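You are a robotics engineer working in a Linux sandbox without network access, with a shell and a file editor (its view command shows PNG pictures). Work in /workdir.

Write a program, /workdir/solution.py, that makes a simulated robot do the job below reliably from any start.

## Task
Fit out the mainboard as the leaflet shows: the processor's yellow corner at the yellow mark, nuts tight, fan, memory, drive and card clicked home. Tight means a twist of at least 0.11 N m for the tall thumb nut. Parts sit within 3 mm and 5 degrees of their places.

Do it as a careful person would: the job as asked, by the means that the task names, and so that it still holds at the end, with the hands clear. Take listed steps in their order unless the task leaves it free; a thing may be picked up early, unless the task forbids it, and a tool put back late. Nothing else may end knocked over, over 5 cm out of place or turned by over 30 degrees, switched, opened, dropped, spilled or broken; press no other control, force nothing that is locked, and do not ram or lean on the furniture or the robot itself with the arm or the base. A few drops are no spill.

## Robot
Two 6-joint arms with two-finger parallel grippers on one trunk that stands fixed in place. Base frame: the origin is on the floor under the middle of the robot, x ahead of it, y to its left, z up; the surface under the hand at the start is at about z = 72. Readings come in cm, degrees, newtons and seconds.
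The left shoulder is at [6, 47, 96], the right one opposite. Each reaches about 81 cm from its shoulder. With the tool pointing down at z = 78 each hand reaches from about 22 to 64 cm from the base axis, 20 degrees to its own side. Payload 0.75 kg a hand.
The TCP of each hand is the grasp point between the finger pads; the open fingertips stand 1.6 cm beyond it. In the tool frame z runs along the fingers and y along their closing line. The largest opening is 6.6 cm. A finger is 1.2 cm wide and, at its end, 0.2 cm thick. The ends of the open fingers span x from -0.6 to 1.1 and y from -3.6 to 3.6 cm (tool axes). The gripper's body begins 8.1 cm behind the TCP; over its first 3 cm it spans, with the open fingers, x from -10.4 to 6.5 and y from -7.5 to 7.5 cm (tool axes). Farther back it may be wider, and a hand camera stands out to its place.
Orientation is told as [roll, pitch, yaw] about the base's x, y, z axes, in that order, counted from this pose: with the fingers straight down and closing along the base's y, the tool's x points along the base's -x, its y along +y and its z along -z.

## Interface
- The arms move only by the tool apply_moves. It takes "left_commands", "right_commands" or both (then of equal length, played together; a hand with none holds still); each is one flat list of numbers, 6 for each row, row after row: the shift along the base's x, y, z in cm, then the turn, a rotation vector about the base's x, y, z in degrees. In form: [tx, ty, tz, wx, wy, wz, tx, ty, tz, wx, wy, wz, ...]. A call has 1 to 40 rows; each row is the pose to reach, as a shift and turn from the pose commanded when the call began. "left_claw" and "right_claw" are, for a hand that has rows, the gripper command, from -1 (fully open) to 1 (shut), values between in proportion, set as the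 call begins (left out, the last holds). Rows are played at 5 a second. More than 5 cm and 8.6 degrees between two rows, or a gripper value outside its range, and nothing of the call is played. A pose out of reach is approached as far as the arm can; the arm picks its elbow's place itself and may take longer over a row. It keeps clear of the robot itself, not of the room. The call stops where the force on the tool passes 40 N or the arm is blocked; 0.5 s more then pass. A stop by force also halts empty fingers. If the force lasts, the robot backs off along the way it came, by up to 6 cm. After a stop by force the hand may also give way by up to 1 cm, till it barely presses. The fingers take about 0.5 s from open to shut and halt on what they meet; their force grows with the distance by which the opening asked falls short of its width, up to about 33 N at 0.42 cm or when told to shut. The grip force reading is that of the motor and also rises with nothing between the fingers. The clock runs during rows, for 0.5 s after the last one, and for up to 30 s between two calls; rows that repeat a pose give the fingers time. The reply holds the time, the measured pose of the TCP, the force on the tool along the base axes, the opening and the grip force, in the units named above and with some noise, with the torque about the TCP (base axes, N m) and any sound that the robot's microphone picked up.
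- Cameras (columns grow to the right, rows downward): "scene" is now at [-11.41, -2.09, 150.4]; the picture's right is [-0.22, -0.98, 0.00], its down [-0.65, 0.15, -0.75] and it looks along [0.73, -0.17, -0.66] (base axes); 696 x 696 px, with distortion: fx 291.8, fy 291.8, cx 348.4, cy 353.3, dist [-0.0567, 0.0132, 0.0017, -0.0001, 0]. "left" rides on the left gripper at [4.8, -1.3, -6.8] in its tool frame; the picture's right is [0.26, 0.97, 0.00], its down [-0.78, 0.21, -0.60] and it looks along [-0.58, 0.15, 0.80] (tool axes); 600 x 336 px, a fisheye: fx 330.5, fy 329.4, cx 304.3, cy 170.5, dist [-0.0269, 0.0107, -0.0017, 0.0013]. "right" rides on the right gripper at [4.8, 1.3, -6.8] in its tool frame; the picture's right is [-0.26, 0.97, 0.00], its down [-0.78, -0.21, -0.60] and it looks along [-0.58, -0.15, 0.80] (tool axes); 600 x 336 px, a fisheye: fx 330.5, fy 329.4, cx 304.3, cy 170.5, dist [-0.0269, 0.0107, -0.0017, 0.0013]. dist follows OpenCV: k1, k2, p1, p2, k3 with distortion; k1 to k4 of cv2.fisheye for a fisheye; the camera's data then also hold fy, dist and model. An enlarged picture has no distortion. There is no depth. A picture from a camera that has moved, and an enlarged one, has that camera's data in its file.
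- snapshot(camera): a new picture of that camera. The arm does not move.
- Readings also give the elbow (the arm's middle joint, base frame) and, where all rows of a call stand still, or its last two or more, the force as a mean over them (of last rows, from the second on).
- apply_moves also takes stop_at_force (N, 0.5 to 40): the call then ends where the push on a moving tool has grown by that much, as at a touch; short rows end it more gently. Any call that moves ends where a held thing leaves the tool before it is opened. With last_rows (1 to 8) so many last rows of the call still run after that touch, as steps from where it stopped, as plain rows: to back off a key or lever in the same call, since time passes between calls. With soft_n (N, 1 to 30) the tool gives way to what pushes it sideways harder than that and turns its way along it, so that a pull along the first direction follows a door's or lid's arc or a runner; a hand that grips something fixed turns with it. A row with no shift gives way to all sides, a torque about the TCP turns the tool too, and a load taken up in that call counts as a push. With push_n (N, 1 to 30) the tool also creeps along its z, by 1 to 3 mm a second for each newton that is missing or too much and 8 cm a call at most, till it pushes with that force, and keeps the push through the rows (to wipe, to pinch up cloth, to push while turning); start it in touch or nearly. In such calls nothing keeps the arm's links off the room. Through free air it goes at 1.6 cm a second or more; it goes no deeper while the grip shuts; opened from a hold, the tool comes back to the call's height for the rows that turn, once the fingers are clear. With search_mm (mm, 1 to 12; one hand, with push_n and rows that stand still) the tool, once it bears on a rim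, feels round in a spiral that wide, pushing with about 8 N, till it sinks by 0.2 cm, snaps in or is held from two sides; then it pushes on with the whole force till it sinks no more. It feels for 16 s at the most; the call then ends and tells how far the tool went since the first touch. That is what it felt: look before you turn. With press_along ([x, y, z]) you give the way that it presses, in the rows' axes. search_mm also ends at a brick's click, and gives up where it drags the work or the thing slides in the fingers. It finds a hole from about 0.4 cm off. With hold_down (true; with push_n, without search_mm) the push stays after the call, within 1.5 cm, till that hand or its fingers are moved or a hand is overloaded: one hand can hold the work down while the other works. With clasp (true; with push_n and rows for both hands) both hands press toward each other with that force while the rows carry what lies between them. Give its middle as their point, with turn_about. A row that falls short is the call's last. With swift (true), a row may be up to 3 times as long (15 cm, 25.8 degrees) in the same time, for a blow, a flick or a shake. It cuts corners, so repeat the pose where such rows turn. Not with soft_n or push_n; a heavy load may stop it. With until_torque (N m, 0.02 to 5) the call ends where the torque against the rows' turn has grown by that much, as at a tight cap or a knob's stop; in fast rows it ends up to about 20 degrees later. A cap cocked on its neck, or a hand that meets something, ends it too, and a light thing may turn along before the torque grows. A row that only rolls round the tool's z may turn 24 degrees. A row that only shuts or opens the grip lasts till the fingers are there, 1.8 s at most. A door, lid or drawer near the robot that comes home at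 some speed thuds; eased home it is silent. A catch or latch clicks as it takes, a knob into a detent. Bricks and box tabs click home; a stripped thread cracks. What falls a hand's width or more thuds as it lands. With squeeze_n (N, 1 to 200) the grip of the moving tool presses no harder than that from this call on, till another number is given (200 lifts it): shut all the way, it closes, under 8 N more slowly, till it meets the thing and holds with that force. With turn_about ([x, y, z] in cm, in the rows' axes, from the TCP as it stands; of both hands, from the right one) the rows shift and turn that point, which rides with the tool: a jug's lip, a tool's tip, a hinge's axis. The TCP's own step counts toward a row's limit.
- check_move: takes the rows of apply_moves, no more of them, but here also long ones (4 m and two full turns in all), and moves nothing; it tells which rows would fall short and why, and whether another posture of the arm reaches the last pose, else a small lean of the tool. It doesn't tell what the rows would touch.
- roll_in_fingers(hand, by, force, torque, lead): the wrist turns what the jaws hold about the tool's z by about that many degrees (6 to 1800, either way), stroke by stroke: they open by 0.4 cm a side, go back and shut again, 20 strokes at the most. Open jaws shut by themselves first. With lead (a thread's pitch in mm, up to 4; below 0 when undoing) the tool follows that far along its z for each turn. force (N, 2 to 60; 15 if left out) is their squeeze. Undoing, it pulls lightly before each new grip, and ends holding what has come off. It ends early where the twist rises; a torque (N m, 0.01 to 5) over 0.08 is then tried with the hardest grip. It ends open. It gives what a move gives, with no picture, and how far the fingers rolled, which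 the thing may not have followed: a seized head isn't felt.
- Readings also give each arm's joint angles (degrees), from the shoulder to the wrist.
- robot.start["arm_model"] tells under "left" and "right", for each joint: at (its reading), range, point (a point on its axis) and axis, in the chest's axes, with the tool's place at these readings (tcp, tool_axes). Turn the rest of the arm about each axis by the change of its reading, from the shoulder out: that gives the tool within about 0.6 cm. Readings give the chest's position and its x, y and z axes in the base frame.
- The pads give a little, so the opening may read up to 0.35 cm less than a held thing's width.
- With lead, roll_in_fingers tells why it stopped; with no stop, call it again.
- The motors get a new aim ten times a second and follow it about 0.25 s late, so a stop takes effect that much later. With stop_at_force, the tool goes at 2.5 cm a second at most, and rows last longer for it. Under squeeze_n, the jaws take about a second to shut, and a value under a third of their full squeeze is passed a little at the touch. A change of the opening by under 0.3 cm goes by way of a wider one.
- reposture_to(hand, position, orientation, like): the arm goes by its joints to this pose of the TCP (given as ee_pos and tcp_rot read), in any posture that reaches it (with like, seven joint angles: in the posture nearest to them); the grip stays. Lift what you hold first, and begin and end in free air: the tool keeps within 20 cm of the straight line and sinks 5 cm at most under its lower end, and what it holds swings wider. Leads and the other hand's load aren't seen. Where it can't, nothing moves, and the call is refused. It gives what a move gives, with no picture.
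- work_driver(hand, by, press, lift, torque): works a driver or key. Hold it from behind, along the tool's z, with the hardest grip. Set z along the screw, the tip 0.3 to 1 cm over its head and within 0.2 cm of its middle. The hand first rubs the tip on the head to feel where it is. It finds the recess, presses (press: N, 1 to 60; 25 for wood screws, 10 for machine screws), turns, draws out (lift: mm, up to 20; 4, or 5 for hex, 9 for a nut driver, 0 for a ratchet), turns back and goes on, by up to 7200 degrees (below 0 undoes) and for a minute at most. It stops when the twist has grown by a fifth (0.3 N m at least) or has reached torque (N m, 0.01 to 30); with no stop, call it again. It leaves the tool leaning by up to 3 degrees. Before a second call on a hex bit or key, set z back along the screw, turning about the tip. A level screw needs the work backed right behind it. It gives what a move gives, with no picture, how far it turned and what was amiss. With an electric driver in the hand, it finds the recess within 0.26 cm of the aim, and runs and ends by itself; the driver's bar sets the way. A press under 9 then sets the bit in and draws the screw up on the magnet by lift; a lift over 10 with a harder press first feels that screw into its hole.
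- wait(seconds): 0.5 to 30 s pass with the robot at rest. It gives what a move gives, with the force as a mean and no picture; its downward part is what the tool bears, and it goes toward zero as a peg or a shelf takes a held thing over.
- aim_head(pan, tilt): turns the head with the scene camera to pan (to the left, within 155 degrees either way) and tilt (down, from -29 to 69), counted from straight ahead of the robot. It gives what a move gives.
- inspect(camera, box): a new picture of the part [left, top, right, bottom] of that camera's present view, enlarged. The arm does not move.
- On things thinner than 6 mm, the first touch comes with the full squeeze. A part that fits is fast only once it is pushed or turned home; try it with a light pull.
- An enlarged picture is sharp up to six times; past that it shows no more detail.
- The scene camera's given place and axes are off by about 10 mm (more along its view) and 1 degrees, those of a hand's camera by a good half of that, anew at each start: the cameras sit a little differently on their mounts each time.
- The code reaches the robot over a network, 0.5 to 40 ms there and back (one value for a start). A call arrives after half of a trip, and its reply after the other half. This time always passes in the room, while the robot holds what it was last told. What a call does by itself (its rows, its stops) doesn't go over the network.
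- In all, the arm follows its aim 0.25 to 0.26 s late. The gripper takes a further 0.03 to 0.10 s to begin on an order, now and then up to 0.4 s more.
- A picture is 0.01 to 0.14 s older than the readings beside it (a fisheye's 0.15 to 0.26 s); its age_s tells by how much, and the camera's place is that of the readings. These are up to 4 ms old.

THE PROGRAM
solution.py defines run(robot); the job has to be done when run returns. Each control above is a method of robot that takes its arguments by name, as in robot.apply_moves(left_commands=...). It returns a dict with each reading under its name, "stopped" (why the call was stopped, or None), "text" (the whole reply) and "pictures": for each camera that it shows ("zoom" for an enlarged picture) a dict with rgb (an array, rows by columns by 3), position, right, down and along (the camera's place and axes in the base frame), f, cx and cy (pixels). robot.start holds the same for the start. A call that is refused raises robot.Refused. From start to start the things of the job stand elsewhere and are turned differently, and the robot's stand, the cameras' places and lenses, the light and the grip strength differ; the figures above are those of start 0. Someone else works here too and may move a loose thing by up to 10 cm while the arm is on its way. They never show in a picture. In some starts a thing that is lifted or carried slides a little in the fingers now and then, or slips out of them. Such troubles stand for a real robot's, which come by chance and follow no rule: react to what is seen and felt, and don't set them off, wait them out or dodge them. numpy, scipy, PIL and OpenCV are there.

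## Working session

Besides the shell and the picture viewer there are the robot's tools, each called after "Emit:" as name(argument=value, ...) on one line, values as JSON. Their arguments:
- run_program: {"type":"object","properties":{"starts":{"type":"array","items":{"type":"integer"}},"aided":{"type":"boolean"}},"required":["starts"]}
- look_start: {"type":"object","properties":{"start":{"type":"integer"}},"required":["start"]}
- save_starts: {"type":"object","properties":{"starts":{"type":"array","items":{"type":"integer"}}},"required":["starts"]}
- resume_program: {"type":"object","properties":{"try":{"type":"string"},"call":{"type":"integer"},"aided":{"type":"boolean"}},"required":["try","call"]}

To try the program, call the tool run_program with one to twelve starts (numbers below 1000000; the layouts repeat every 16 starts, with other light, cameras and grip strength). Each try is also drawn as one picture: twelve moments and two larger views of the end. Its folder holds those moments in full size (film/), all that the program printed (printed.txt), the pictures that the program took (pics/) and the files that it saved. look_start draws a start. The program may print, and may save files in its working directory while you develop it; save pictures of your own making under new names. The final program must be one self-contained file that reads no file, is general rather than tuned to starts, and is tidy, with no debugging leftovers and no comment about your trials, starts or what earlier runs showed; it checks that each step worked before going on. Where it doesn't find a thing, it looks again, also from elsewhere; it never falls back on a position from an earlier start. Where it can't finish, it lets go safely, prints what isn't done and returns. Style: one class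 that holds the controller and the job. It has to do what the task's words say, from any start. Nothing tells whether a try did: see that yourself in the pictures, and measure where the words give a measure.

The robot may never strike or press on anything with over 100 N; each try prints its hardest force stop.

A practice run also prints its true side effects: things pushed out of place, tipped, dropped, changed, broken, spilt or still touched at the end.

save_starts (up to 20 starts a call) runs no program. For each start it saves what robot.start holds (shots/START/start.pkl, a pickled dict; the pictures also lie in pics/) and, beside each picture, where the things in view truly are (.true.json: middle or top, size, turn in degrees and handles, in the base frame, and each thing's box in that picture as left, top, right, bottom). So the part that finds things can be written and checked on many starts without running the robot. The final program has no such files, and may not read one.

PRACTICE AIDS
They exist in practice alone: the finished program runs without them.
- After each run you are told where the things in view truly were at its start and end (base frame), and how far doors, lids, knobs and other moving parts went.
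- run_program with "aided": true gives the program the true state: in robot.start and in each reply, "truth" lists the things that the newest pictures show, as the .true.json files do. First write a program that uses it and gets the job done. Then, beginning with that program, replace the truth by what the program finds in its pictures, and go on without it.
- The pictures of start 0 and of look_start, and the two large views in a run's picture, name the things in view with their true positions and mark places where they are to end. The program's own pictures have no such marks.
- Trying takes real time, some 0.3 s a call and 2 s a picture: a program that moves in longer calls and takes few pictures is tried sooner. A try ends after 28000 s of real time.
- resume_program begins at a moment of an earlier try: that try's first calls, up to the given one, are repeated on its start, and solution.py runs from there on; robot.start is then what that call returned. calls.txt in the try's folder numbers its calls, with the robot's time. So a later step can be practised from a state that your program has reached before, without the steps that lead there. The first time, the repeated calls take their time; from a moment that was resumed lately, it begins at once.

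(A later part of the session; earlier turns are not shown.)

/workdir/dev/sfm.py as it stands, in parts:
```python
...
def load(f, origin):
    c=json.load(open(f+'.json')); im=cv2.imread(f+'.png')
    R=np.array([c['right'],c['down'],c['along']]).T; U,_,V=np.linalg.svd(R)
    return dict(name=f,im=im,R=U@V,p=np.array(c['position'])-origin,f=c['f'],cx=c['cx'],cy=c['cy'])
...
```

```bash
cd /workdir; cat src/g_handle.py; echo -------; cat dev/lib.py dev/harness.py dev/fake.py dev/t17.py; echo ------; cat solution.py
```

```text
    # ------------------------------------------------------------ planning

    def reach_cost(self, hand, T):
        """What it costs the arm to work at tool poses and just above them; infinite where it can't."""
        room = np.minimum(self.joints(hand, T)[1], self.joints(hand, shifted(T, 4 * Z))[1])
        return np.where((room > 3) & (T[..., 2, 2] < -0.5), (12 / room.clip(3)) ** 2, np.inf)

    def crowding(self, T, gap, but):
        """What it costs that the gripper is near other things at T; infinite where it would touch them."""
        clear = self.clearance(place(shifted(T, 0.4 * Z), gripper_points(gap)), but)
        return 0.1 / clear if clear > 0.15 else np.inf

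    def ways(self, hand, thing, poses):
        """For each grasp of a thing, the least cost of holding it so at one of the poses, and that pose."""
        kind = thing.kind
        poses = (np.array(poses)[:, None] @ kind.turns).reshape(-1, 4, 4)
        costs = self.reach_cost(hand, poses @ np.array([grasp.pose for grasp in kind.grasps])[:, None])
        for grasp, row in zip(kind.grasps, costs):
            for k in np.argsort(row):
                if np.isfinite(row[k]):
                    row[k] += self.crowding(poses[k] @ grasp.pose, grasp.gap, [thing])
                    if np.isfinite(row[k]):
                        row[np.arange(len(row)) != k] = np.inf
                        break
        return Record(cost=costs.min(1), pose=poses[costs.argmin(1)])

    def free_spots(self, thing):
        """Upright poses on the blue board or the pedestal where a thing has room, the handiest for both arms first."""
        kind, heights = thing.kind, height_map(self.standing([thing]))
        spots = np.array([PEDESTAL] + [(x, y) for x in np.arange(-13, 10) for y in np.arange(-30, 31)])
        middle = height_at(heights, spots[:, None] + square(.7, .7))
        level = middle.max(1)
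        firm = (middle.min(1) == level) & ((np.abs(level - KIT_TOP) < 0.01) | (np.arange(len(spots)) == 0))
        shoulders = np.array([place(self.base, hand.arm.shoulder)[:2] for hand in self.hands])
        order = np.argsort(np.linalg.norm(spots[:, None] - shoulders, axis=2).max(1))
        yaws = np.arange(0, 360 / len(kind.turns), 15)
        turns = np.array([pose(turn=yaw * Z) for yaw in yaws])
        poses = np.array([pose((*spots[k], level[k])) for k in order if firm[k]])[:, None] @ turns
        low, high = kind.form.low.min(0) - 0.6, kind.form.high.max(0) + 0.6
        foot = np.array([(x, y, 0, 1) for x in np.linspace(low[0], high[0], 12) for y in np.linspace(low[1], high[1], 12)])
        under = height_at(heights, np.einsum('syij,fj->syfi', poses[..., :2, :], foot)).max(-1)
        return poses[under < poses[..., 2, 3] + 0.01][:80000 // (len(kind.turns) * len(kind.grasps))]

    def plan(self, thing, goal):
        """The next move of a thing: straight to its goal, or to where it can be taken up in a better way."""
        kind = thing.kind
        own = np.array([grasp.cost for grasp in kind.grasps])
        take = [self.ways(hand, thing, [thing.pose]) for hand in self.hands]
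        give = [self.ways(hand, thing, [goal]) for hand in self.hands]
        cost = np.array([a.cost + b.cost + own for a, b in zip(take, give)])
        h, g = np.unravel_index(cost.argmin(), cost.shape)
        best = Record(cost=cost[h, g], h=h, g=g, to=give[h].pose[g], last=True)
        spots = self.free_spots(thing) if best.cost > DETOUR else []
        if len(spots):
            tools = (spots[:, None] @ kind.turns)[:, :, None] @ np.array([grasp.pose for grasp in kind.grasps])
            there = np.stack([self.reach_cost(hand, tools) for hand in self.hands], 1)
            legs = [(there + np.array([way.cost + share * own for way in ways])[:, None]).reshape(len(spots), -1)
                    for ways, share in ((take, 0.3), (give, 1))]
            total = legs[0].min(1) + legs[1].min(1) + DETOUR
            for k in np.argsort(total)[:300]:
                picks = [np.unravel_index(leg[k].argmin(), there.shape[1:]) for leg in legs]
                if total[k] < best.cost and np.isfinite(sum(self.crowding(tools[k, t, g], kind.grasps[g].gap, [thing])
                                                            for _, t, g in picks)):
                    h, t, g = picks[0]
                    best = Record(cost=total[k], h=h, g=g, to=spots[k] @ kind.turns[t], last=False)
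        if np.isinf(best.cost):
            return None
        thing.pose = take[best.h].pose[best.g]
        return Record(hand=self.hands[best.h], grasp=kind.grasps[best.g], to=best.to, last=best.last, cost=best.cost)

    # ------------------------------------------------------------ taking and putting

    def around(self, thing, margin):
        corners = place(self.pose_of(thing), thing.kind.skin)
        return (corners[:, None] + margin * np.r_[np.eye(3), -np.eye(3)]).reshape(-1, 3)

    def sight(self, hand, thing, cov, margin=None):
        """Looks at a thing that stands or is held, and corrects its pose."""
        view = self.look(hand, None if margin is None else self.around(thing, margin))
        prior = self.pose_of(thing)
        found = fit(view, thing.form, prior, cov, [(self.bench, np.eye(4)), *self.in_the_way(view, thing)])
        self.say('sight', thing.kind.name, view.placed, round(found.support, 2), found.count, step_to(found.pose, prior))  #DEV
        self.show(view, thing, found.pose)  #DEV
        if found.support < 0.45:
            return False
        if hand.held is thing:
            thing.grip = inv(self.tool(hand)) @ found.pose
        else:
            thing.pose = found.pose
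        return True

    def set_gap(self, hand, gap):
        hand.gap = gap
        self.command([(hand, [hand.row])])

    def set_load(self, hand, thing):
        hand.held = thing
        hand.lag[LOAD], hand.lag_doubt[LOAD], hand.lag_doubt[:, LOAD] = 0, 0, 0
        if thing is not None:
            hand.lag[LOAD], hand.lag_doubt[LOAD, LOAD] = thing.kind.weight, (0.5 * thing.kind.weight) ** 2

    def pick(self, hand, thing, grasp):
        """Takes up a thing, and finds how it lies in the fingers."""
        hand.gap = grasp.gap
        above = place(thing.pose, thing.kind.skin)[:, 2].max() - place(thing.pose @ grasp.pose, TIP)[2] + 0.6
        self.travel(hand, shifted(thing.pose @ grasp.pose, (above + 2) * Z))
        if not self.sight(hand, thing, spread((.4, .4, .3), (2, 2, 4))):
            return False
        self.come_down(hand, shifted(thing.pose @ grasp.pose, above * Z), TIP, (.3, .3, 1))
        if not self.sight(hand, thing, spread(.15, 1.5), 2):
            return False
        self.come_down(hand, thing.pose @ grasp.pose, TIP, (.2, .2, .12))
        self.say('at grasp', step_to(thing.pose @ grasp.pose, self.tool(hand)))  #DEV
        self.set_gap(hand, 0)
        self.say('gap', self.reply[hand.side + '_finger_gap'], self.reply[hand.side + '_grip_force'])  #DEV
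        thing.grip, thing.pose = inv(self.tool(hand)) @ thing.pose, None
        self.set_load(hand, thing)
        self.slide(hand, shifted(self.tool(hand), 2.5 * Z))
        return self.sight(hand, thing, spread(.15, 4), 2)

    def push_lead(self, hand, q, force):
        """The lead of the joints with which the fingertips press straight down."""
        return (lever(forward(hand.arm, q)[0][:3, :3] @ TIP) @ jacobian(hand.arm, q))[2] * -force / (100 * DEG * STIFFNESS)

    def bear_down(self, hand, goal, force):
        """Lowers the tool toward a pose and presses down with about that force."""
        path = self.straight(hand, goal, 2)
        rows, count = self.lead_rows(hand, path, True)[0][:-2], int(force / 5) + 1
        rows = [*np.linspace(hand.row, rows[0], int(np.abs(rows[0] - hand.row).max() / 3) + 2)[1:-1], *rows]
        rows += [rows[-1] + self.push_lead(hand, path[-1], force * (k + 1) / count) for k in range(count)]
        return self.command([(hand, rows + rows[-1:] * 2)])

    def feel_in(self, hand, force, within=4):
        """Feels round for the place right under the held thing, and pushes it in."""
        down = inv(offset(hand.error[BASE]) @ self.base)[:3, :3] @ -Z
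        self.command([(hand, [hand.row] * 3)], push_n=force, search_mm=within, press_along=down.tolist())

    def relax(self, hand):
        self.command([(hand, np.linspace(hand.row, self.aim_for(hand, hand.q), 4)[1:])])

    def line_up(self, hand, to, height):
        """Brings the held thing right above a pose."""
        thing = hand.held
        self.travel(hand, shifted(to, (height + 2) * Z) @ inv(thing.grip))
        self.sight(hand, thing, spread(.15, 3), 3)
        self.come_down(hand, shifted(to, (height + 1) * Z) @ inv(thing.grip), thing.grip[:3, 3], 1)
        self.sight(hand, thing, spread(.08, 1.5), 2)
        self.come_down(hand, shifted(to, (height + 0.4) * Z) @ inv(thing.grip), thing.grip[:3, 3], (.1, .1, .4))
        self.say('settled', step_to(shifted(to, (height + .4) * Z), self.pose_of(thing)))  #DEV

    def let_go(self, hand, gap):
        thing = hand.held
        thing.pose = self.pose_of(thing)
        self.set_load(hand, None)
        self.relax(hand)
        self.set_gap(hand, gap)
        above = place(thing.pose, thing.kind.skin)[:, 2].max() - place(self.tool(hand), TIP)[2] + 1
        self.slide(hand, shifted(self.tool(hand), above * Z))

    def put(self, move, thing):
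        hand, kind = move.hand, thing.kind
        self.line_up(hand, move.to, kind.entry if move.last else 0.1)
        for force, wiggle in ((2, 0), (2, .3), (kind.push, 0))[:1 + move.last * (1 + (kind.push > 0))]:
            self.bear_down(hand, move.to @ inv(thing.grip), force, wiggle)
            self.say('down', force, step_to(move.to, self.pose_of(thing)), self.reply[hand.side + '_force'])  #DEV
        self.let_go(hand, move.grasp.gap)
        self.sight(hand, thing, spread(.2, 3), 2)
        self.say('put', step_to(move.to, thing.pose))  #DEV

    def swivel(self, hand, point, angle, step, wait, **options):
        """Rolls the last joint to an angle, while the wrist keeps the fingertips on the upright through a point."""
        path = np.tile(hand.q, (int(abs(angle - hand.q[5]) / step) + 2, 1))
        path[:, 5] = np.linspace(hand.q[5], angle, len(path))
        for q in path:
            T = self.tool(hand, q)
            slopes = (lever(T[:3, :3] @ TIP) @ jacobian(hand.arm, q))[:2, 3:5]
            q[3:5] += np.linalg.solve(slopes, (point - place(T, TIP))[:2])
        rows = [np.r_[hand.row[:3], row[3:]] for row in self.lead_rows(hand, path, False)[0]]
        return self.command([(hand, rows[:1] * wait + rows[1:-2])], swift=step > 8, **options)
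-------
import glob, json, pickle, sys, os, time
PAR = json.load(open('/workdir/dev/par.json')) if os.path.exists('/workdir/dev/par.json') else {}
USED = {}
def P(name, default):
    USED[name] = default
    return PAR.get(name, default)
for _f in sorted(glob.glob('/workdir/src/[a-e]_*.py')): exec(compile(open(_f).read(), _f, 'exec'))
np.set_printoptions(precision=2, suppress=True, linewidth=200)
def load_pic(f):
    c = json.load(open(f+'.json')); c['rgb'] = cv2.imread(f+'.png')[..., ::-1]
    v = view_of(c); v.name = f
    return v
def tool_of(r, h): return pose(r[h+'_ee_pos'], Rotation.from_euler('xyz', r[h+'_tcp_rot'], degrees=True).as_matrix() @ DOWN)
def overlay(view, things, others=(), s=2, gamma=.75, crop=None, count=2500):
    im = cv2.resize((255*(view.rgb[..., ::-1]/255)**gamma).astype(np.uint8), None, fx=s, fy=s, interpolation=cv2.INTER_CUBIC)
    for k, (form, T) in enumerate(things):
        e = outline(view, form, T, [t for j, t in enumerate(things) if j != k]+list(others), count=count)
        for p in e.pixels:
            cv2.circle(im, tuple(int(v) for v in ((p+.5)*s-.5)*16), 12, [(255,0,255),(0,255,255),(0,0,255),(255,255,0)][k % 4], -1, cv2.LINE_AA, 4)
    if crop is not None: im = im[int(crop[1]*s):int(crop[3]*s), int(crop[0]*s):int(crop[2]*s)]
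    return im
def sheet(ims, cols, size=None, out='/workdir/view/m.png'):
    if size: ims = [cv2.resize(i, None, fx=size/max(i.shape[:2]), fy=size/max(i.shape[:2]), interpolation=cv2.INTER_AREA) for i in ims]
    H = max(i.shape[0] for i in ims); W = max(i.shape[1] for i in ims)
    ims = [np.pad(i, ((0, H-i.shape[0]), (0, W-i.shape[1]), (0, 0))) for i in ims]
    while len(ims) % cols: ims.append(ims[0]*0)
    cv2.imwrite(out, np.vstack([np.hstack(ims[i:i+cols]) for i in range(0, len(ims), cols)]))
MOUNT={'left':pose([4.75,-1.257,-6.78],[-31.14,-23.95,72.42]),'right':pose([4.75,1.257,-6.78],[-25.69,-33.34,100.8])}
KIND={'processor':'processor','finned heatsink':'heatsink','tall thumb nut':'nut','white heatsink fan':'fan','red memory stick':'stick','plug-in drive':'drive','graphics card':'card'}
def truth_of(k): return json.load(open(f'/workdir/shots/{k%16}/pics/000_scene.true.json'))['things']
def true_pose(t):
    k=KIND[t['name']]; c=np.array(t['centre'])
    T=pose(c,[0,0,t['yaw']+90])
    return T@pose([.75*(k=='card'),-.52*(k=='card'),-t['size'][2]/2])
def plot(panels, cols, w=300, h=240, out='/workdir/view/m.png'):
    ims=[]; C=[(200,60,0),(0,0,220),(0,150,0),(150,0,150),(0,140,200),(80,80,80)]
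    for title,series in panels:
        im=np.full((h,w,3),255,np.uint8); A=np.concatenate([np.c_[x,y] for x,y in series]); lo,hi=A.min(0),A.max(0)+1e-9
        f=lambda p:(np.array([8,h-16])+(p-lo)/(hi-lo)*[w-16,-(h-34)])
        z=f(np.zeros(2)).astype(int); cv2.line(im,(0,z[1]),(w,z[1]),(200,200,200)); cv2.line(im,(z[0],0),(z[0],h),(200,200,200))
        for k,(x,y) in enumerate(series):
            p=f(np.c_[x,y]).astype(np.int32); cv2.polylines(im,[p],False,C[k%6],1,cv2.LINE_AA)
            for u in p: cv2.circle(im,tuple(map(int,u)),1,C[k%6],-1)
        cv2.putText(im,f'{title} y {lo[1]:.2f}..{hi[1]:.2f}',(2,11),0,.38,(0,0,0)); cv2.putText(im,f'x {lo[0]:.2f}..{hi[0]:.2f}',(2,h-3),0,.38,(0,0,0)); cv2.rectangle(im,(0,0),(w-1,h-1),(0,0,0)); ims.append(im)
    sheet(ims,cols,out=out)
exec(open('/workdir/dev/lib.py').read())
exec(compile(''.join(open(f).read() for f in sorted(glob.glob('/workdir/src/[f-y]_*.py'))), 'fitter', 'exec'))
import traceback
class Proxy:
    def __init__(s, robot):
        s.robot, s.start, s.Refused, s.log, s.n = robot, robot.start, robot.Refused, [], 0
        s.file = open('log.txt', 'w'); s.t0 = time.time(); s.now = robot.start.get('time_s', 0)
    def say(s, *a): print(f'[{s.n} {s.now:.0f}s]', *a, file=s.file, flush=True)
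    def __getattr__(s, name):
        def call(**k):
            r = getattr(s.robot, name)(**k); s.n += 1; s.now = r.get('time_s', s.now)
            s.log.append((name, k, {a: b for a, b in r.items() if a != 'pictures'}))
            if name not in ('snapshot', 'inspect'):
                odd = [l for l in r['text'].split('\n') if not l.startswith(('time_s', 'left_', 'right_', 'chest', 'head pan', 'left joints allow', 'right joints allow'))]
                odd = [l.replace('(the readings are from after the stop); the commanded pose is now the measured one', '') for l in odd if l and not l.startswith('stops so far')]
                if odd: s.say(name, odd)
            return r
        return call
def truth_things(f, truth):
    b = np.array([t['centre'] for t in truth if t['name'] == 'test mainboard'][0]); B = pose([b[0], b[1], 72])
    return B, [(KIND[t['name']], inv(B) @ true_pose(t), t) for t in truth if t['name'] in KIND]
def _say(self, *a): self.robot.say(*a)
def _show(self, view, thing=None, T=None):
    things = [(self.bench, np.eye(4))] + ([(thing.form, T)] if thing is not None else []) + ([view.jaws] if view.jaws else [])
    cv2.imwrite(f'ov_{self.robot.n:04d}.jpg', overlay(view, things, self.in_the_way(view, thing)[:-1], s=1, count=400), [1, 92])
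Fitter.say, Fitter.show = _say, _show
def checkpoint(f, name=''):
    d = {k: v for k, v in f.__dict__.items() if k not in ('robot', 'bench', 'room')}
    for v in [f.scene] + [h.camera for h in f.hands]: v.blurred = {}
    d['reply'] = {k: v for k, v in f.reply.items() if k != 'pictures'}
    pickle.dump(d, open(f'state_{f.robot.n}.pkl', 'wb')); f.say('checkpoint', name)
def restore(R, run, call):
    f = Fitter.__new__(Fitter); f.__dict__.update(pickle.load(open(glob.glob(f'/workdir/runs/{run}*/state_{call}.pkl')[0], 'rb')))
    f.robot = R; R.n = call; R.now = f.reply['time_s']; f.bench = shape(mainboard() + kit_board()); f.room = shape(surroundings(), 50)
    f.kinds = parts(); K = {k.name: k for k in f.kinds}
    for t in f.things: t.kind = K[t.kind.name]; t.form = t.kind.form
    return f
def truth_pose(f, thing, truth=None):
    B, TH = truth_things(f, (truth or []) + f.robot.start['truth'][:0] + [f.board_truth])
    c = [T for k, T, t in TH if k == thing.kind.name]; here = f.pose_of(thing)
    return min(c, key=lambda T: np.linalg.norm(T[:3, 3] - here[:3, 3])) if c else None
def aided_start(R):
    f = Fitter(R); B, TH = truth_things(f, R.start['truth']); f.base = inv(B); f.kinds = parts(); K = {k.name: k for k in f.kinds}
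    f.board_truth = [t for t in R.start['truth'] if t['name'] == 'test mainboard'][0]
    for k, T, t in TH: f.things.append(Record(kind=K[k], form=K[k].form, pose=T, grip=None, done=False))
    return f
def relocate(f, thing):
    for h in f.hands:
        if h.held is thing: thing.pose = f.pose_of(thing); f.set_load(h, None)
    f.park(*f.hands)
    thing.pose = truth_pose(f, thing, f.robot.snapshot(camera='scene')['truth']); f.say('relocated', thing.pose[:3, 3])
def fetch(f, t, goal):
    """picks t so that it can go to goal; returns the move"""
    for _ in range(5):
        m = f.plan(t, goal); f.say(t.kind.name, m.hand.side, m.grasp.pitch, m.last); f.move = m; h = m.hand
        try:
            if f.pick(h, t, m.grasp):
                f.say('tip in part', place(inv(t.grip), TIP))
                f.line_up(h, m.to, t.kind.entry if m.last else .1)
                if m.last: checkpoint(f, 'lined'); return m
                f.bear_down(h, m.to @ inv(t.grip), 1); f.let_go(h, m.grasp.gap); f.sight(h, t, spread(.2, 3), 2); continue
        except RuntimeError as e: f.say(e)
        relocate(f, t)
exec(open('/workdir/dev/harness.py').read())
class Fake:
    """kinematic stand-in, no pictures"""
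    Refused=RuntimeError
    def __init__(s,k):
        s.start=pickle.load(open(f'/workdir/shots/{k}/start.pkl','rb')); s.start['truth']=truth_of(k); s.r=dict(s.start); s.r['text']=''; s.cmd={h:tool_of(s.r,h) for h in ('left','right')}; s.t=0
    def apply_moves(s,**k):
        n=0
        for h in s.cmd:
            if h+'_commands' in k:
                rows=np.reshape(k[h+'_commands'],(-1,6)); n=len(rows); P=[s.cmd[h]]+[nudge(s.cmd[h],r) for r in rows]
                d=np.array([step_to(b,a) for a,b in zip(P,P[1:])]); m=3 if k.get('swift') else 1
                assert np.linalg.norm(d[:,:3],axis=1).max()<5*m and np.linalg.norm(d[:,3:],axis=1).max()<8.6*m,d
                s.cmd[h]=P[-1]; s.r[h+'_ee_pos']=P[-1][:3,3]; s.r[h+'_tcp_rot']=Rotation.from_matrix(P[-1][:3,:3]@DOWN).as_euler('xyz',degrees=True)
        s.t+=n*.2+.5; s.r['time_s']=s.t; return dict(s.r)
    def snapshot(s,camera): return dict(pictures={camera:s.start['pictures'][camera]|dict(rgb=np.zeros((336,600,3)))})
    def inspect(s,camera,box): return dict(pictures={'zoom':s.start['pictures'][camera]|dict(rgb=np.zeros((336,600,3)))})
if __name__=='__main__':
    os.makedirs('/tmp/fake',exist_ok=True); os.chdir('/tmp/fake'); exec(open('/workdir/solution.py').read()); r=Fake(int(sys.argv[1])); run(r); print(r.t)
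exec(open('/workdir/dev/fake.py').read().split("if __name__")[0])
os.makedirs('/tmp/fake',exist_ok=True); os.chdir('/tmp/fake')
for k in map(int,sys.argv[1:]):
    f=aided_start(Proxy(Fake(k))); out=[]; t0=time.time()
    for kind in f.kinds:
        for t,goal in zip([t for t in f.things if t.kind is kind],kind.places):
            s=kind.name[:4]+' '
            for i in range(3):
                m=f.plan(t,goal)
                if m is None: s+='NONE'; break
                s+=f'{m.hand.side[0]}{m.grasp.pitch}({m.cost:.1f})'; t.pose=m.to
                if m.last: break
                s+=f'>{m.to[0,3]:.0f},{m.to[1,3]:.0f}>'
            t.pose=goal; out.append(s)
    print(k,' | '.join(out),round(time.time()-t0,1))
------
exec(open('/workdir/dev/harness.py').read())
def run(robot):
    R=Proxy(robot); f=restore(R,'022',155); h=f.left
    try:
        f.set_gap(h,2.6); f.slide(h,shifted(f.tool(h),3*Z)); f.things[2].pose=pose((-.4,5.3,4.5))
        for x in f.hands: x.doubt[BASE,BASE]+=spread(.3,(0,0,1))
        f.right.error[REST]=0
        for kind in f.kinds[4:]:
            t=[t for t in f.things if t.kind is kind][0]
            m=fetch(f,t,kind.places[0]); h=m.hand
            try:
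                for force in (1,7,14,21,28):
                    st=f.bear_down(h,m.to@inv(t.grip),force); f.say('down',force,step_to(m.to,f.pose_of(t)),f.reply[h.side+'_force'])
                    if 'heard' in f.reply['text'] or st: break
                f.relax(h); f.sight(h,t,spread(.3,3),2); f.say('seen',step_to(m.to,f.pose_of(t)))
                f.let_go(h,m.grasp.gap); f.sight(h,t,spread(.2,3),2); f.say('put',step_to(m.to,t.pose)); checkpoint(f,'put')
            except RuntimeError as e: f.say(e)
    except Exception: traceback.print_exc()
```

```bash
cd /workdir; ls runs view shots/0 shots/0/pics 2>/dev/null | head -120
```

```text
runs:
002_start0
003_start1
003_start10
003_start11
003_start14
003_start15
003_start2
003_start4
003_start5
003_start6
003_start7
003_start8
003_start9
004_start3
005_start12
005_start13
006_start3
007_start4
008_start12
009_start7
010_start7
011_start7
012_start12
013_start12
014_start3
015_start3
016_start3
017_start3
018_start3
019_start3
020_start3
021_start3
022_start3
023_start3
024_start3
025_start3
026_start3

shots/0:
pics
start.pkl

shots/0/pics:
000_left.json
000_left.png
000_left.true.json
000_right.json
000_right.png
000_right.true.json
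000_scene.json
000_scene.png
000_scene.true.json

view:
l.png
leaf.png
m.png
m2.png
o.png
```

```bash
cd /workdir; cat tools/mont.py; ls runs/003_start7/pics runs/002_start0/pics runs/004_start3/pics | head -60; python3 tools/mont.py view/m.png 2 900 runs/003_start7/pics/002_zoom.png runs/003_start7/pics/003_zoom.png runs/003_start7/pics/004_zoom.png shots/7/pics/000_scene.png
```

```text
import sys, cv2, numpy as np
# usage: mont.py out cols size files...
out, cols, size = sys.argv[1], int(sys.argv[2]), int(sys.argv[3])
ims=[]
for f in sys.argv[4:]:
    im=cv2.imread(f)
    s=size/max(im.shape[:2]); im=cv2.resize(im,None,fx=s,fy=s,interpolation=cv2.INTER_AREA)
    lab=f.replace('runs/','').replace('/pics','').replace('.png','')[-30:]
    cv2.putText(im,lab,(3,14),cv2.FONT_HERSHEY_SIMPLEX,0.45,(0,255,255),1,cv2.LINE_AA)
    ims.append(im)
H=max(i.shape[0] for i in ims); W=max(i.shape[1] for i in ims)
ims=[np.pad(i,((0,H-i.shape[0]),(0,W-i.shape[1]),(0,0))) for i in ims]
while len(ims)%cols: ims.append(ims[0]*0)
cv2.imwrite(out,np.vstack([np.hstack(ims[i:i+cols]) for i in range(0,len(ims),cols)]))
runs/002_start0/pics:
000_left.json
000_left.png
000_right.json
000_right.png
000_scene.json
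000_scene.png
001_zoom.json
001_zoom.png
002_zoom.json
002_zoom.png
003_zoom.json
003_zoom.png
004_zoom.json
004_zoom.png
005_zoom.json
005_zoom.png
006_zoom.json
006_zoom.png

runs/003_start7/pics:
000_left.json
000_left.png
000_right.json
000_right.png
000_scene.json
000_scene.png
002_zoom.json
002_zoom.png
003_zoom.json
003_zoom.png
004_zoom.json
004_zoom.png
005_zoom.json
005_zoom.png

runs/004_start3/pics:
000_left.json
000_left.png
000_right.json
000_right.png
000_scene.json
000_scene.png
004_zoom.json
004_zoom.png
006_zoom.json
006_zoom.png
008_zoom.json
008_zoom.png
011_zoom.json
011_zoom.png
013_zoom.json
013_zoom.png
015_zoom.json
015_zoom.png
018_zoom.json
018_zoom.png
020_zoom.json
020_zoom.png
022_zoom.json
```

View /workdir/view/m.png

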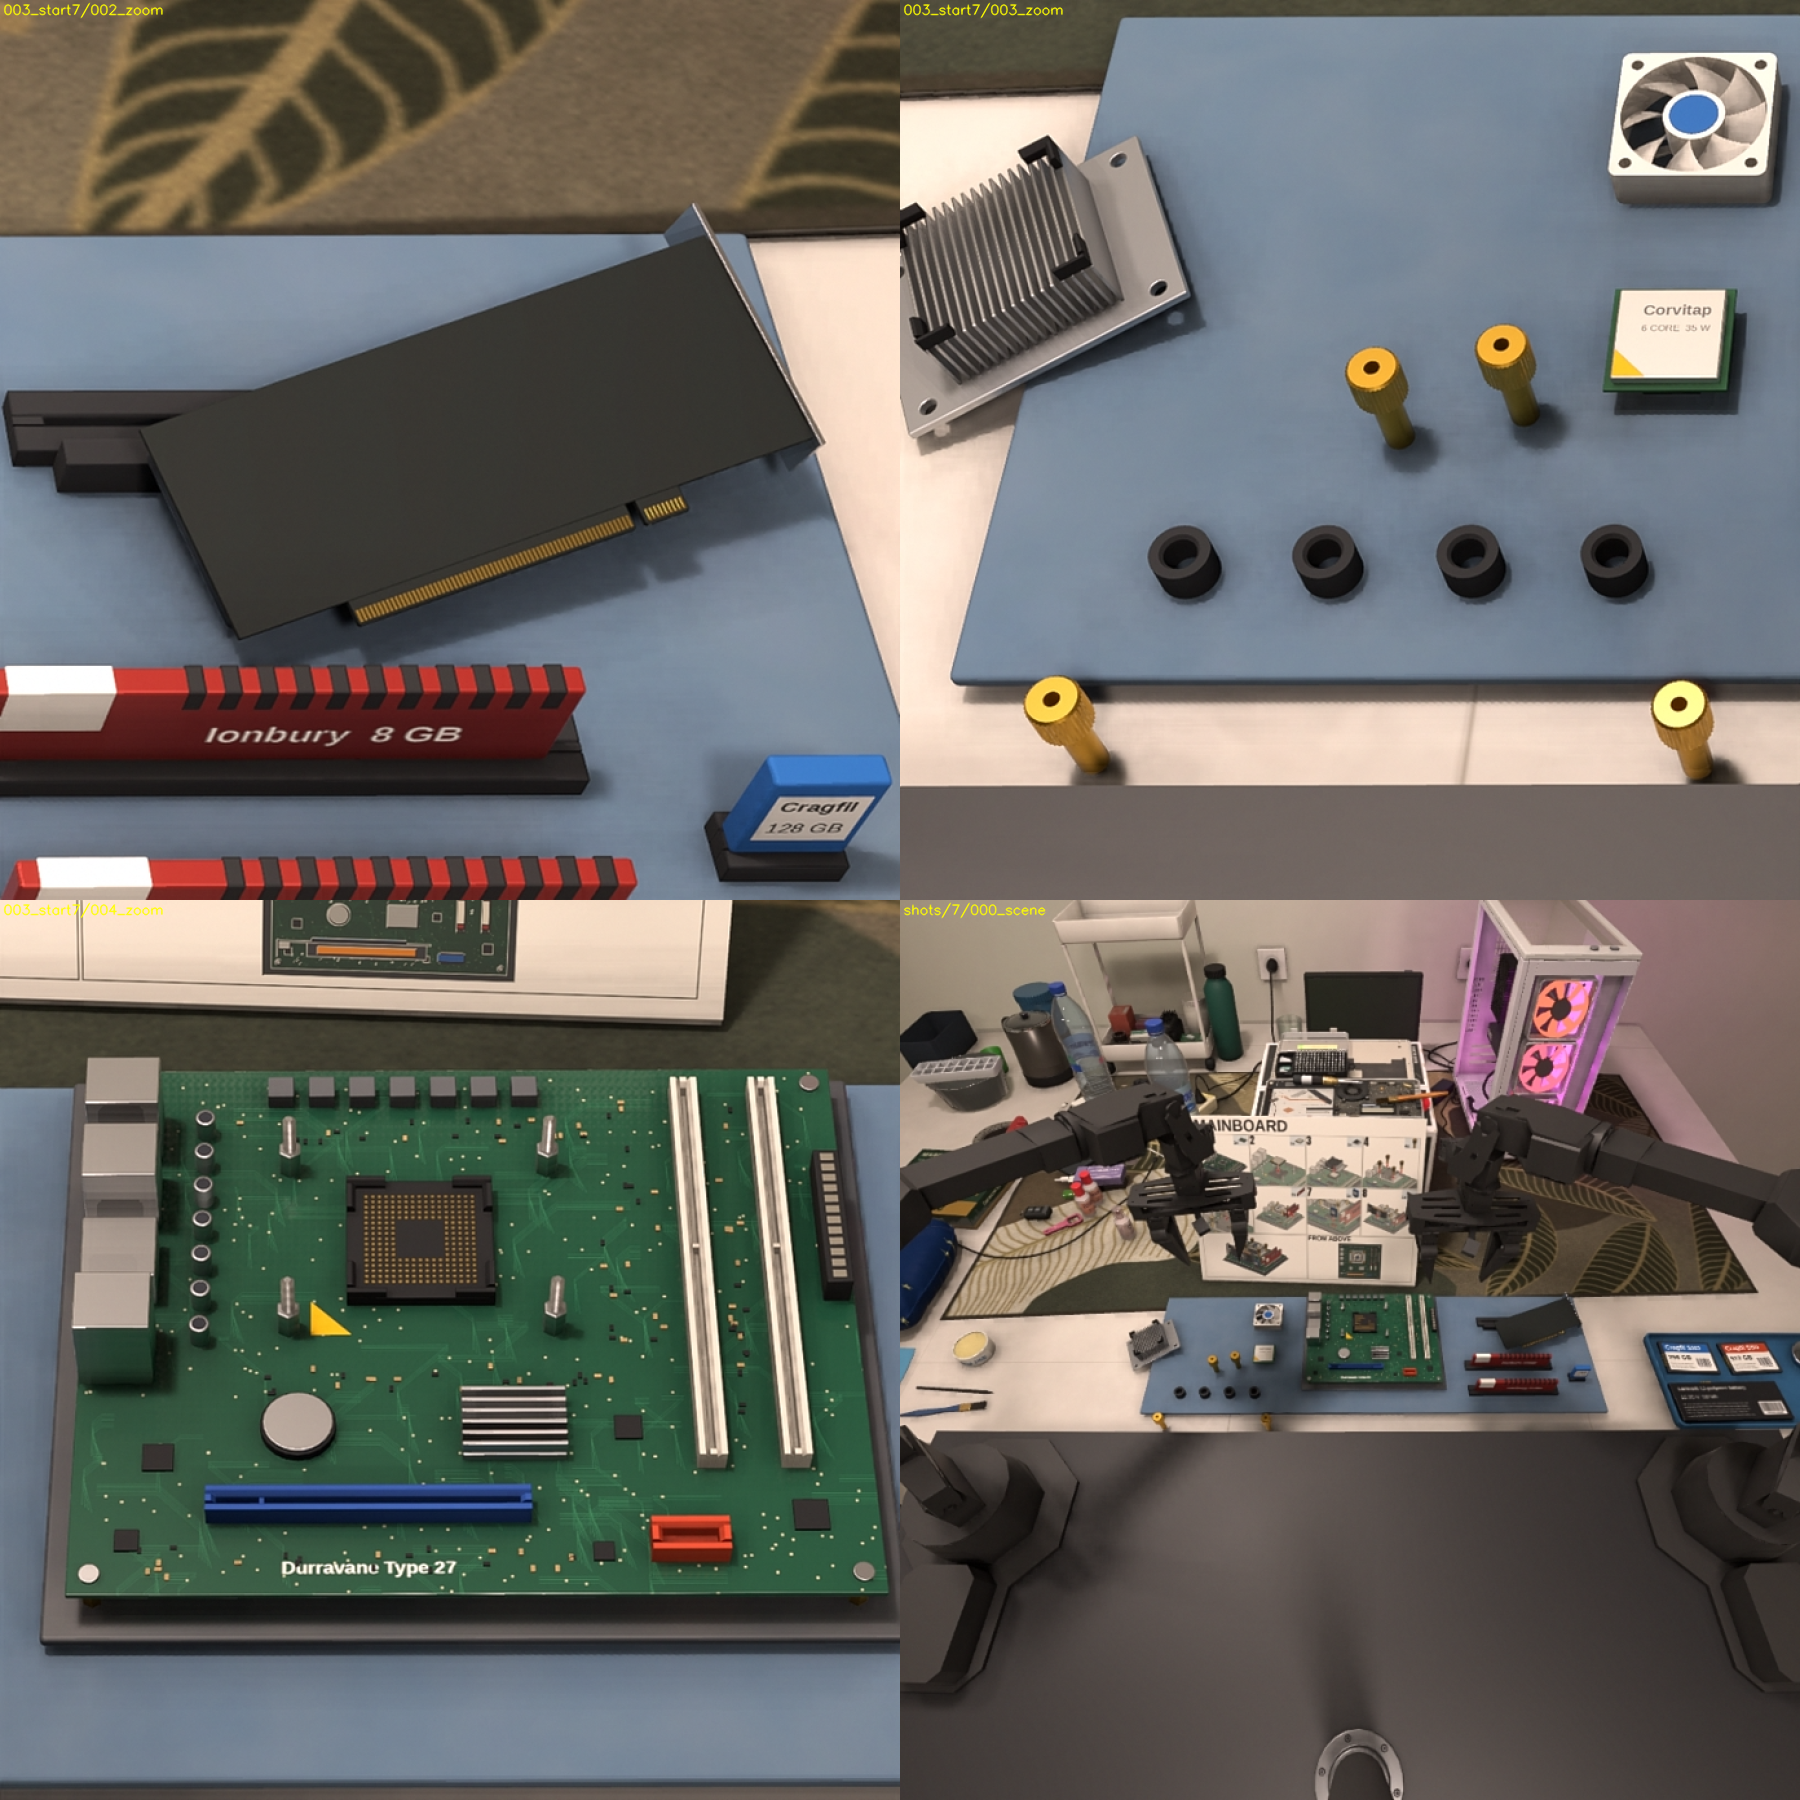

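```bash
cd /workdir; python3 - <<'E'
import json
for k in range(16):
    T=json.load(open(f'shots/{k}/pics/000_scene.true.json'))['things']
    b=[t for t in T if t['name']=='test mainboard'][0]['centre']
    out=[]
    for t in T:
        if t['name'] in('graphics card','finned heatsink','white heatsink fan'):
            c=t['centre']; out.append(f"{t['name'][-4:]} ({c[0]-b[0]:.1f},{c[1]-b[1]:.1f},{c[2]-72:.1f}) yaw {t['yaw']:.0f} tilt {t.get('tilt')}")
    print(k,' | '.join(out))
print(json.dumps([t for t in T if t['name']=='graphics card'][0]))
print([t['name'] for t in T])
E
grep -n "" runs/026_start3/log.txt | tail -40; cat runs/026_start3/printed.txt | head; ls runs/026_start3
```

```text
0 sink (5.4,36.9,2.6) yaw -98 tilt 0 |  fan (5.2,19.0,1.9) yaw -90 tilt 0 | card (3.5,-24.0,4.7) yaw -90 tilt 0
1 sink (0.2,36.8,2.6) yaw 136 tilt 0 |  fan (5.2,19.0,1.9) yaw -90 tilt 0 | card (3.2,-33.2,2.0) yaw -165 tilt 90
2 sink (3.4,38.1,2.6) yaw -72 tilt 0 |  fan (5.2,19.0,1.9) yaw -90 tilt 0 | card (1.4,-28.4,2.9) yaw -95 tilt 106
3 sink (5.5,39.6,2.5) yaw -30 tilt 14 |  fan (5.2,19.0,1.9) yaw -90 tilt 0 | card (3.5,-24.0,4.7) yaw -90 tilt 0
4 sink (-6.1,41.6,2.1) yaw 146 tilt 9 |  fan (7.0,18.4,1.9) yaw 47 tilt 0 | card (3.5,-24.0,4.7) yaw -90 tilt 0
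5 sink (-0.4,38.6,2.6) yaw -40 tilt 0 |  fan (3.9,18.9,1.9) yaw -113 tilt 0 | card (6.5,-26.5,4.7) yaw -124 tilt 0
6 sink (-11.4,41.0,2.2) yaw 164 tilt 15 |  fan (6.9,21.3,1.9) yaw 102 tilt 0 | card (1.1,-29.1,4.7) yaw 75 tilt 0
7 sink (-0.5,39.8,2.5) yaw 116 tilt 13 |  fan (5.2,19.0,1.9) yaw -90 tilt 0 | card (2.5,-29.6,3.2) yaw 109 tilt 75
8 sink (-8.4,40.3,2.4) yaw 25 tilt 13 |  fan (5.2,19.0,1.9) yaw -90 tilt 0 | card (2.3,-25.1,3.2) yaw -97 tilt 111
9 sink (1.2,36.8,2.6) yaw 161 tilt 0 |  fan (5.2,19.0,1.9) yaw -90 tilt 0 | card (10.2,-23.3,2.0) yaw -102 tilt 90
10 sink (5.4,31.0,2.6) yaw -76 tilt 0 |  fan (5.2,19.0,1.9) yaw -90 tilt 0 | card (6.2,-35.5,2.0) yaw 32 tilt 90
11 sink (1.9,40.5,2.4) yaw -103 tilt 12 |  fan (3.5,19.7,1.9) yaw -69 tilt 0 | card (3.6,-33.0,2.7) yaw 102 tilt 90
12 sink (6.3,33.3,2.6) yaw 15 tilt 0 |  fan (3.8,20.9,1.9) yaw 26 tilt 0 | card (3.5,-24.0,4.7) yaw -90 tilt 0
13 sink (-0.3,30.9,2.6) yaw 44 tilt 0 |  fan (5.2,19.0,1.9) yaw -90 tilt 0 | card (3.5,-24.0,4.7) yaw -90 tilt 0
14 sink (0.4,29.0,2.6) yaw -5 tilt 0 |  fan (3.7,17.6,1.9) yaw 41 tilt 0 | card (5.5,-15.5,2.0) yaw 180 tilt 90
15 sink (-6.8,42.2,2.0) yaw 24 tilt 8 |  fan (5.2,19.0,1.9) yaw -90 tilt 0 | card (3.5,-24.0,4.7) yaw -90 tilt 0
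{"name": "graphics card", "centre": [48.8, -27.0, 76.7], "size": [15.0, 1.8, 7.0], "yaw": -90.0, "tilt": 0, "foot_top_z": [73.2, 80.2], "box": [443, 339, 497, 359]}
['processor', 'finned heatsink', 'tall thumb nut', 'tall thumb nut', 'tall thumb nut', 'tall thumb nut', 'white heatsink fan', 'red memory stick', 'red memory stick', 'plug-in drive', 'graphics card', 'blue kit board', 'test mainboard', 'mainboard leaflet']
59:[199 443s] apply_moves ['heard: snap']
60:[199 443s] down 1 [-0.04  0.05  0.04  0.22 -0.01 -0.07] [2.7, 1.8, 10.1]
61:[201 444s] learn 0.82 1926 [ 0.04 -0.02  0.02 -0.11 -0.26  0.06]
62:[201 444s] sight drive True 0.66 363 [ 0.01  0.   -0.    0.08 -0.07  0.14]
63:[201 444s] seen [-0.01  0.02  0.04  0.09 -0.2  -0.2 ]
64:[204 449s]     follow 1 3 miss [-0.02  0.02 -0.29] dq [ 0.02  0.39 -0.07  0.05 -0.19 -0.04] [ 0. -1. -1. -1.  1.  1.] lag [-0.92 -0.22 -0.03  0.05  1.17  0.44  3.4 ]
65:[205 449s] learn 0.83 2671 [-0.05  0.06  0.03  0.1  -0.09  0.11]
66:[205 449s] sight drive True 0.78 451 [ 0.01 -0.01 -0.08  1.13  0.41  0.91]
67:[205 449s] put [-0.01  0.03  0.12 -1.04 -0.61 -1.12]
68:[205 449s] checkpoint put
69:[205 449s] card right 0 True
70:[206 452s]     follow 0 7 miss [ 0.02  0.06 -0.04] dq [ 0.11  0.14 -0.15 -0.1   0.06 -0.1 ] [-1. -1.  1. -1.  1. -1.] lag [-0.99 -0.18  0.01  0.03  1.18  0.44  3.35]
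71:[207 452s] sight card False 0.85 691 [-0.15 -0.51 -0.29  0.76 -1.45 -1.27]
72:[208 454s]     follow 1 3 miss [ 0.03 -0.03  0.15] dq [-0.   -0.19 -0.02 -0.13  0.14  0.09] [-1.  1.  1.  1. -1.  1.] lag [-0.87 -0.18  0.06 -0.02  1.22  0.44  3.34]
73:[209 454s] sight card False 0.76 977 [ 0.07  0.24  0.22 -2.11  0.09  0.44]
74:[210 457s]     follow 1 4 miss [ 0.02 -0.03 -0.01] dq [-0.06  0.02  0.01  0.03 -0.02 -0.02] [ 1.  1. -1. -1. -1.  1.] lag [-0.88 -0.18  0.05 -0.02  1.22  0.44  3.35]
75:[210 457s] at grasp [-0.02  0.03  0.01 -0.02 -0.01  0.05]
76:[211 458s] gap 1.51 22.6
77:[212 460s]     follow 1 4 miss [0.14 0.05 0.  ] dq [-0.01  0.17 -0.31 -0.04  0.06  0.19] [ 0. -1. -1.  1.  1. -1.] lag [-0.94 -0.09  0.05 -0.01  1.24  0.42  3.36]
78:[213 460s] sight card False 0.74 1082 [ 0.08 -0.08  0.05  0.16 -0.39 -0.2 ]
79:[213 460s] tip in part [-0.68  0.06  4.34]
80:[214 465s]     follow 0 15 miss [-0.12 -0.15 -0.23] dq [ 0.    0.2   0.08  0.05  0.26 -0.28] [-1.  1.  1. -1. -1. -1.] lag [-1.03 -0.13  0.03 -0.1   1.22  0.41  3.45]
81:[215 465s] learn 0.75 1991 [-0.2  -0.14  0.03 -0.35  0.35 -0.26]
82:[215 465s] sight card True 0.73 1086 [ 0.06  0.35 -0.09  3.4  -0.84 -0.63]
83:[216 467s]     follow 1 1 miss [-0.16  0.11  0.05] dq [ 0.11  0.06 -0.21  0.22  0.22  0.21] [ 1.  1. -1. -1.  1.  1.] lag [-1.03 -0.11 -0.12 -0.16  1.22  0.41  3.37]
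84:[217 467s] learn 0.61 1776 [ 0.04  0.1  -0.02  0.19 -0.08 -0.19]
85:[217 467s] sight card True 0.73 1083 [-0.1  -0.06 -0.07 -0.45  0.82  0.18]
86:[218 469s]     follow 1 1 miss [ 0.05 -0.04 -0.13] dq [-0.02  0.23 -0.18 -0.13  0.12 -0.06] [ 0.5 -1.   1.  -1.  -1.   1. ] lag [-1.12 -0.08 -0.07 -0.17  1.27  0.41  3.37]
87:[218 469s] settled [-0.05  0.06  0.13  0.21  0.01 -0.07]
88:[218 469s] checkpoint lined
89:[219 471s] apply_moves ['heard: snap']
90:[219 471s] down 1 [ 0.01  0.06  0.12  0.11  0.11 -0.07] [2.8, 4.1, 10.8]
91:[221 472s] learn 0.75 2232 [-0.02 -0.    0.01  0.05  0.45  0.  ]
92:[221 472s] sight card True 0.7 1025 [-0.03 -0.32 -0.1  -2.55 -0.29  1.14]
93:[221 472s] seen [ 0.07  0.36  0.28  2.71  0.79 -1.13]
94:[224 478s]     follow 1 5 miss [-0.08 -0.05 -0.24] dq [ 0.12  0.28 -0.04 -0.2   0.11  0.14] [ 0.  -1.  -1.   0.3  1.  -1. ] lag [-1.26 -0.1  -0.07 -0.19  1.31  0.43  3.43]
95:[225 478s] learn 0.69 2979 [ 0.09  0.02 -0.01 -0.4  -0.48  0.33]
96:[225 478s] sight card True 0.71 1068 [ 0.12  0.15  0.29  3.82 -0.42 -0.99]
97:[225 478s] put [-0.05  0.22 -0.01 -1.1   1.22 -0.1 ]
98:[225 478s] checkpoint put
calls.txt
film
film.png
log.txt
ov_0160.jpg
ov_0162.jpg
ov_0168.jpg
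ov_0170.jpg
ov_0172.jpg
ov_0179.jpg
ov_0183.jpg
ov_0185.jpg
ov_0187.jpg
ov_0193.jpg
ov_0195.jpg
ov_0197.jpg
ov_0201.jpg
ov_0205.jpg
ov_0207.jpg
ov_0209.jpg
ov_0213.jpg
ov_0215.jpg
ov_0217.jpg
ov_0221.jpg
ov_0225.jpg
pics
printed.txt
solution.py
state_175.pkl
state_183.pkl
state_198.pkl
state_205.pkl
state_218.pkl
state_225.pkl
```

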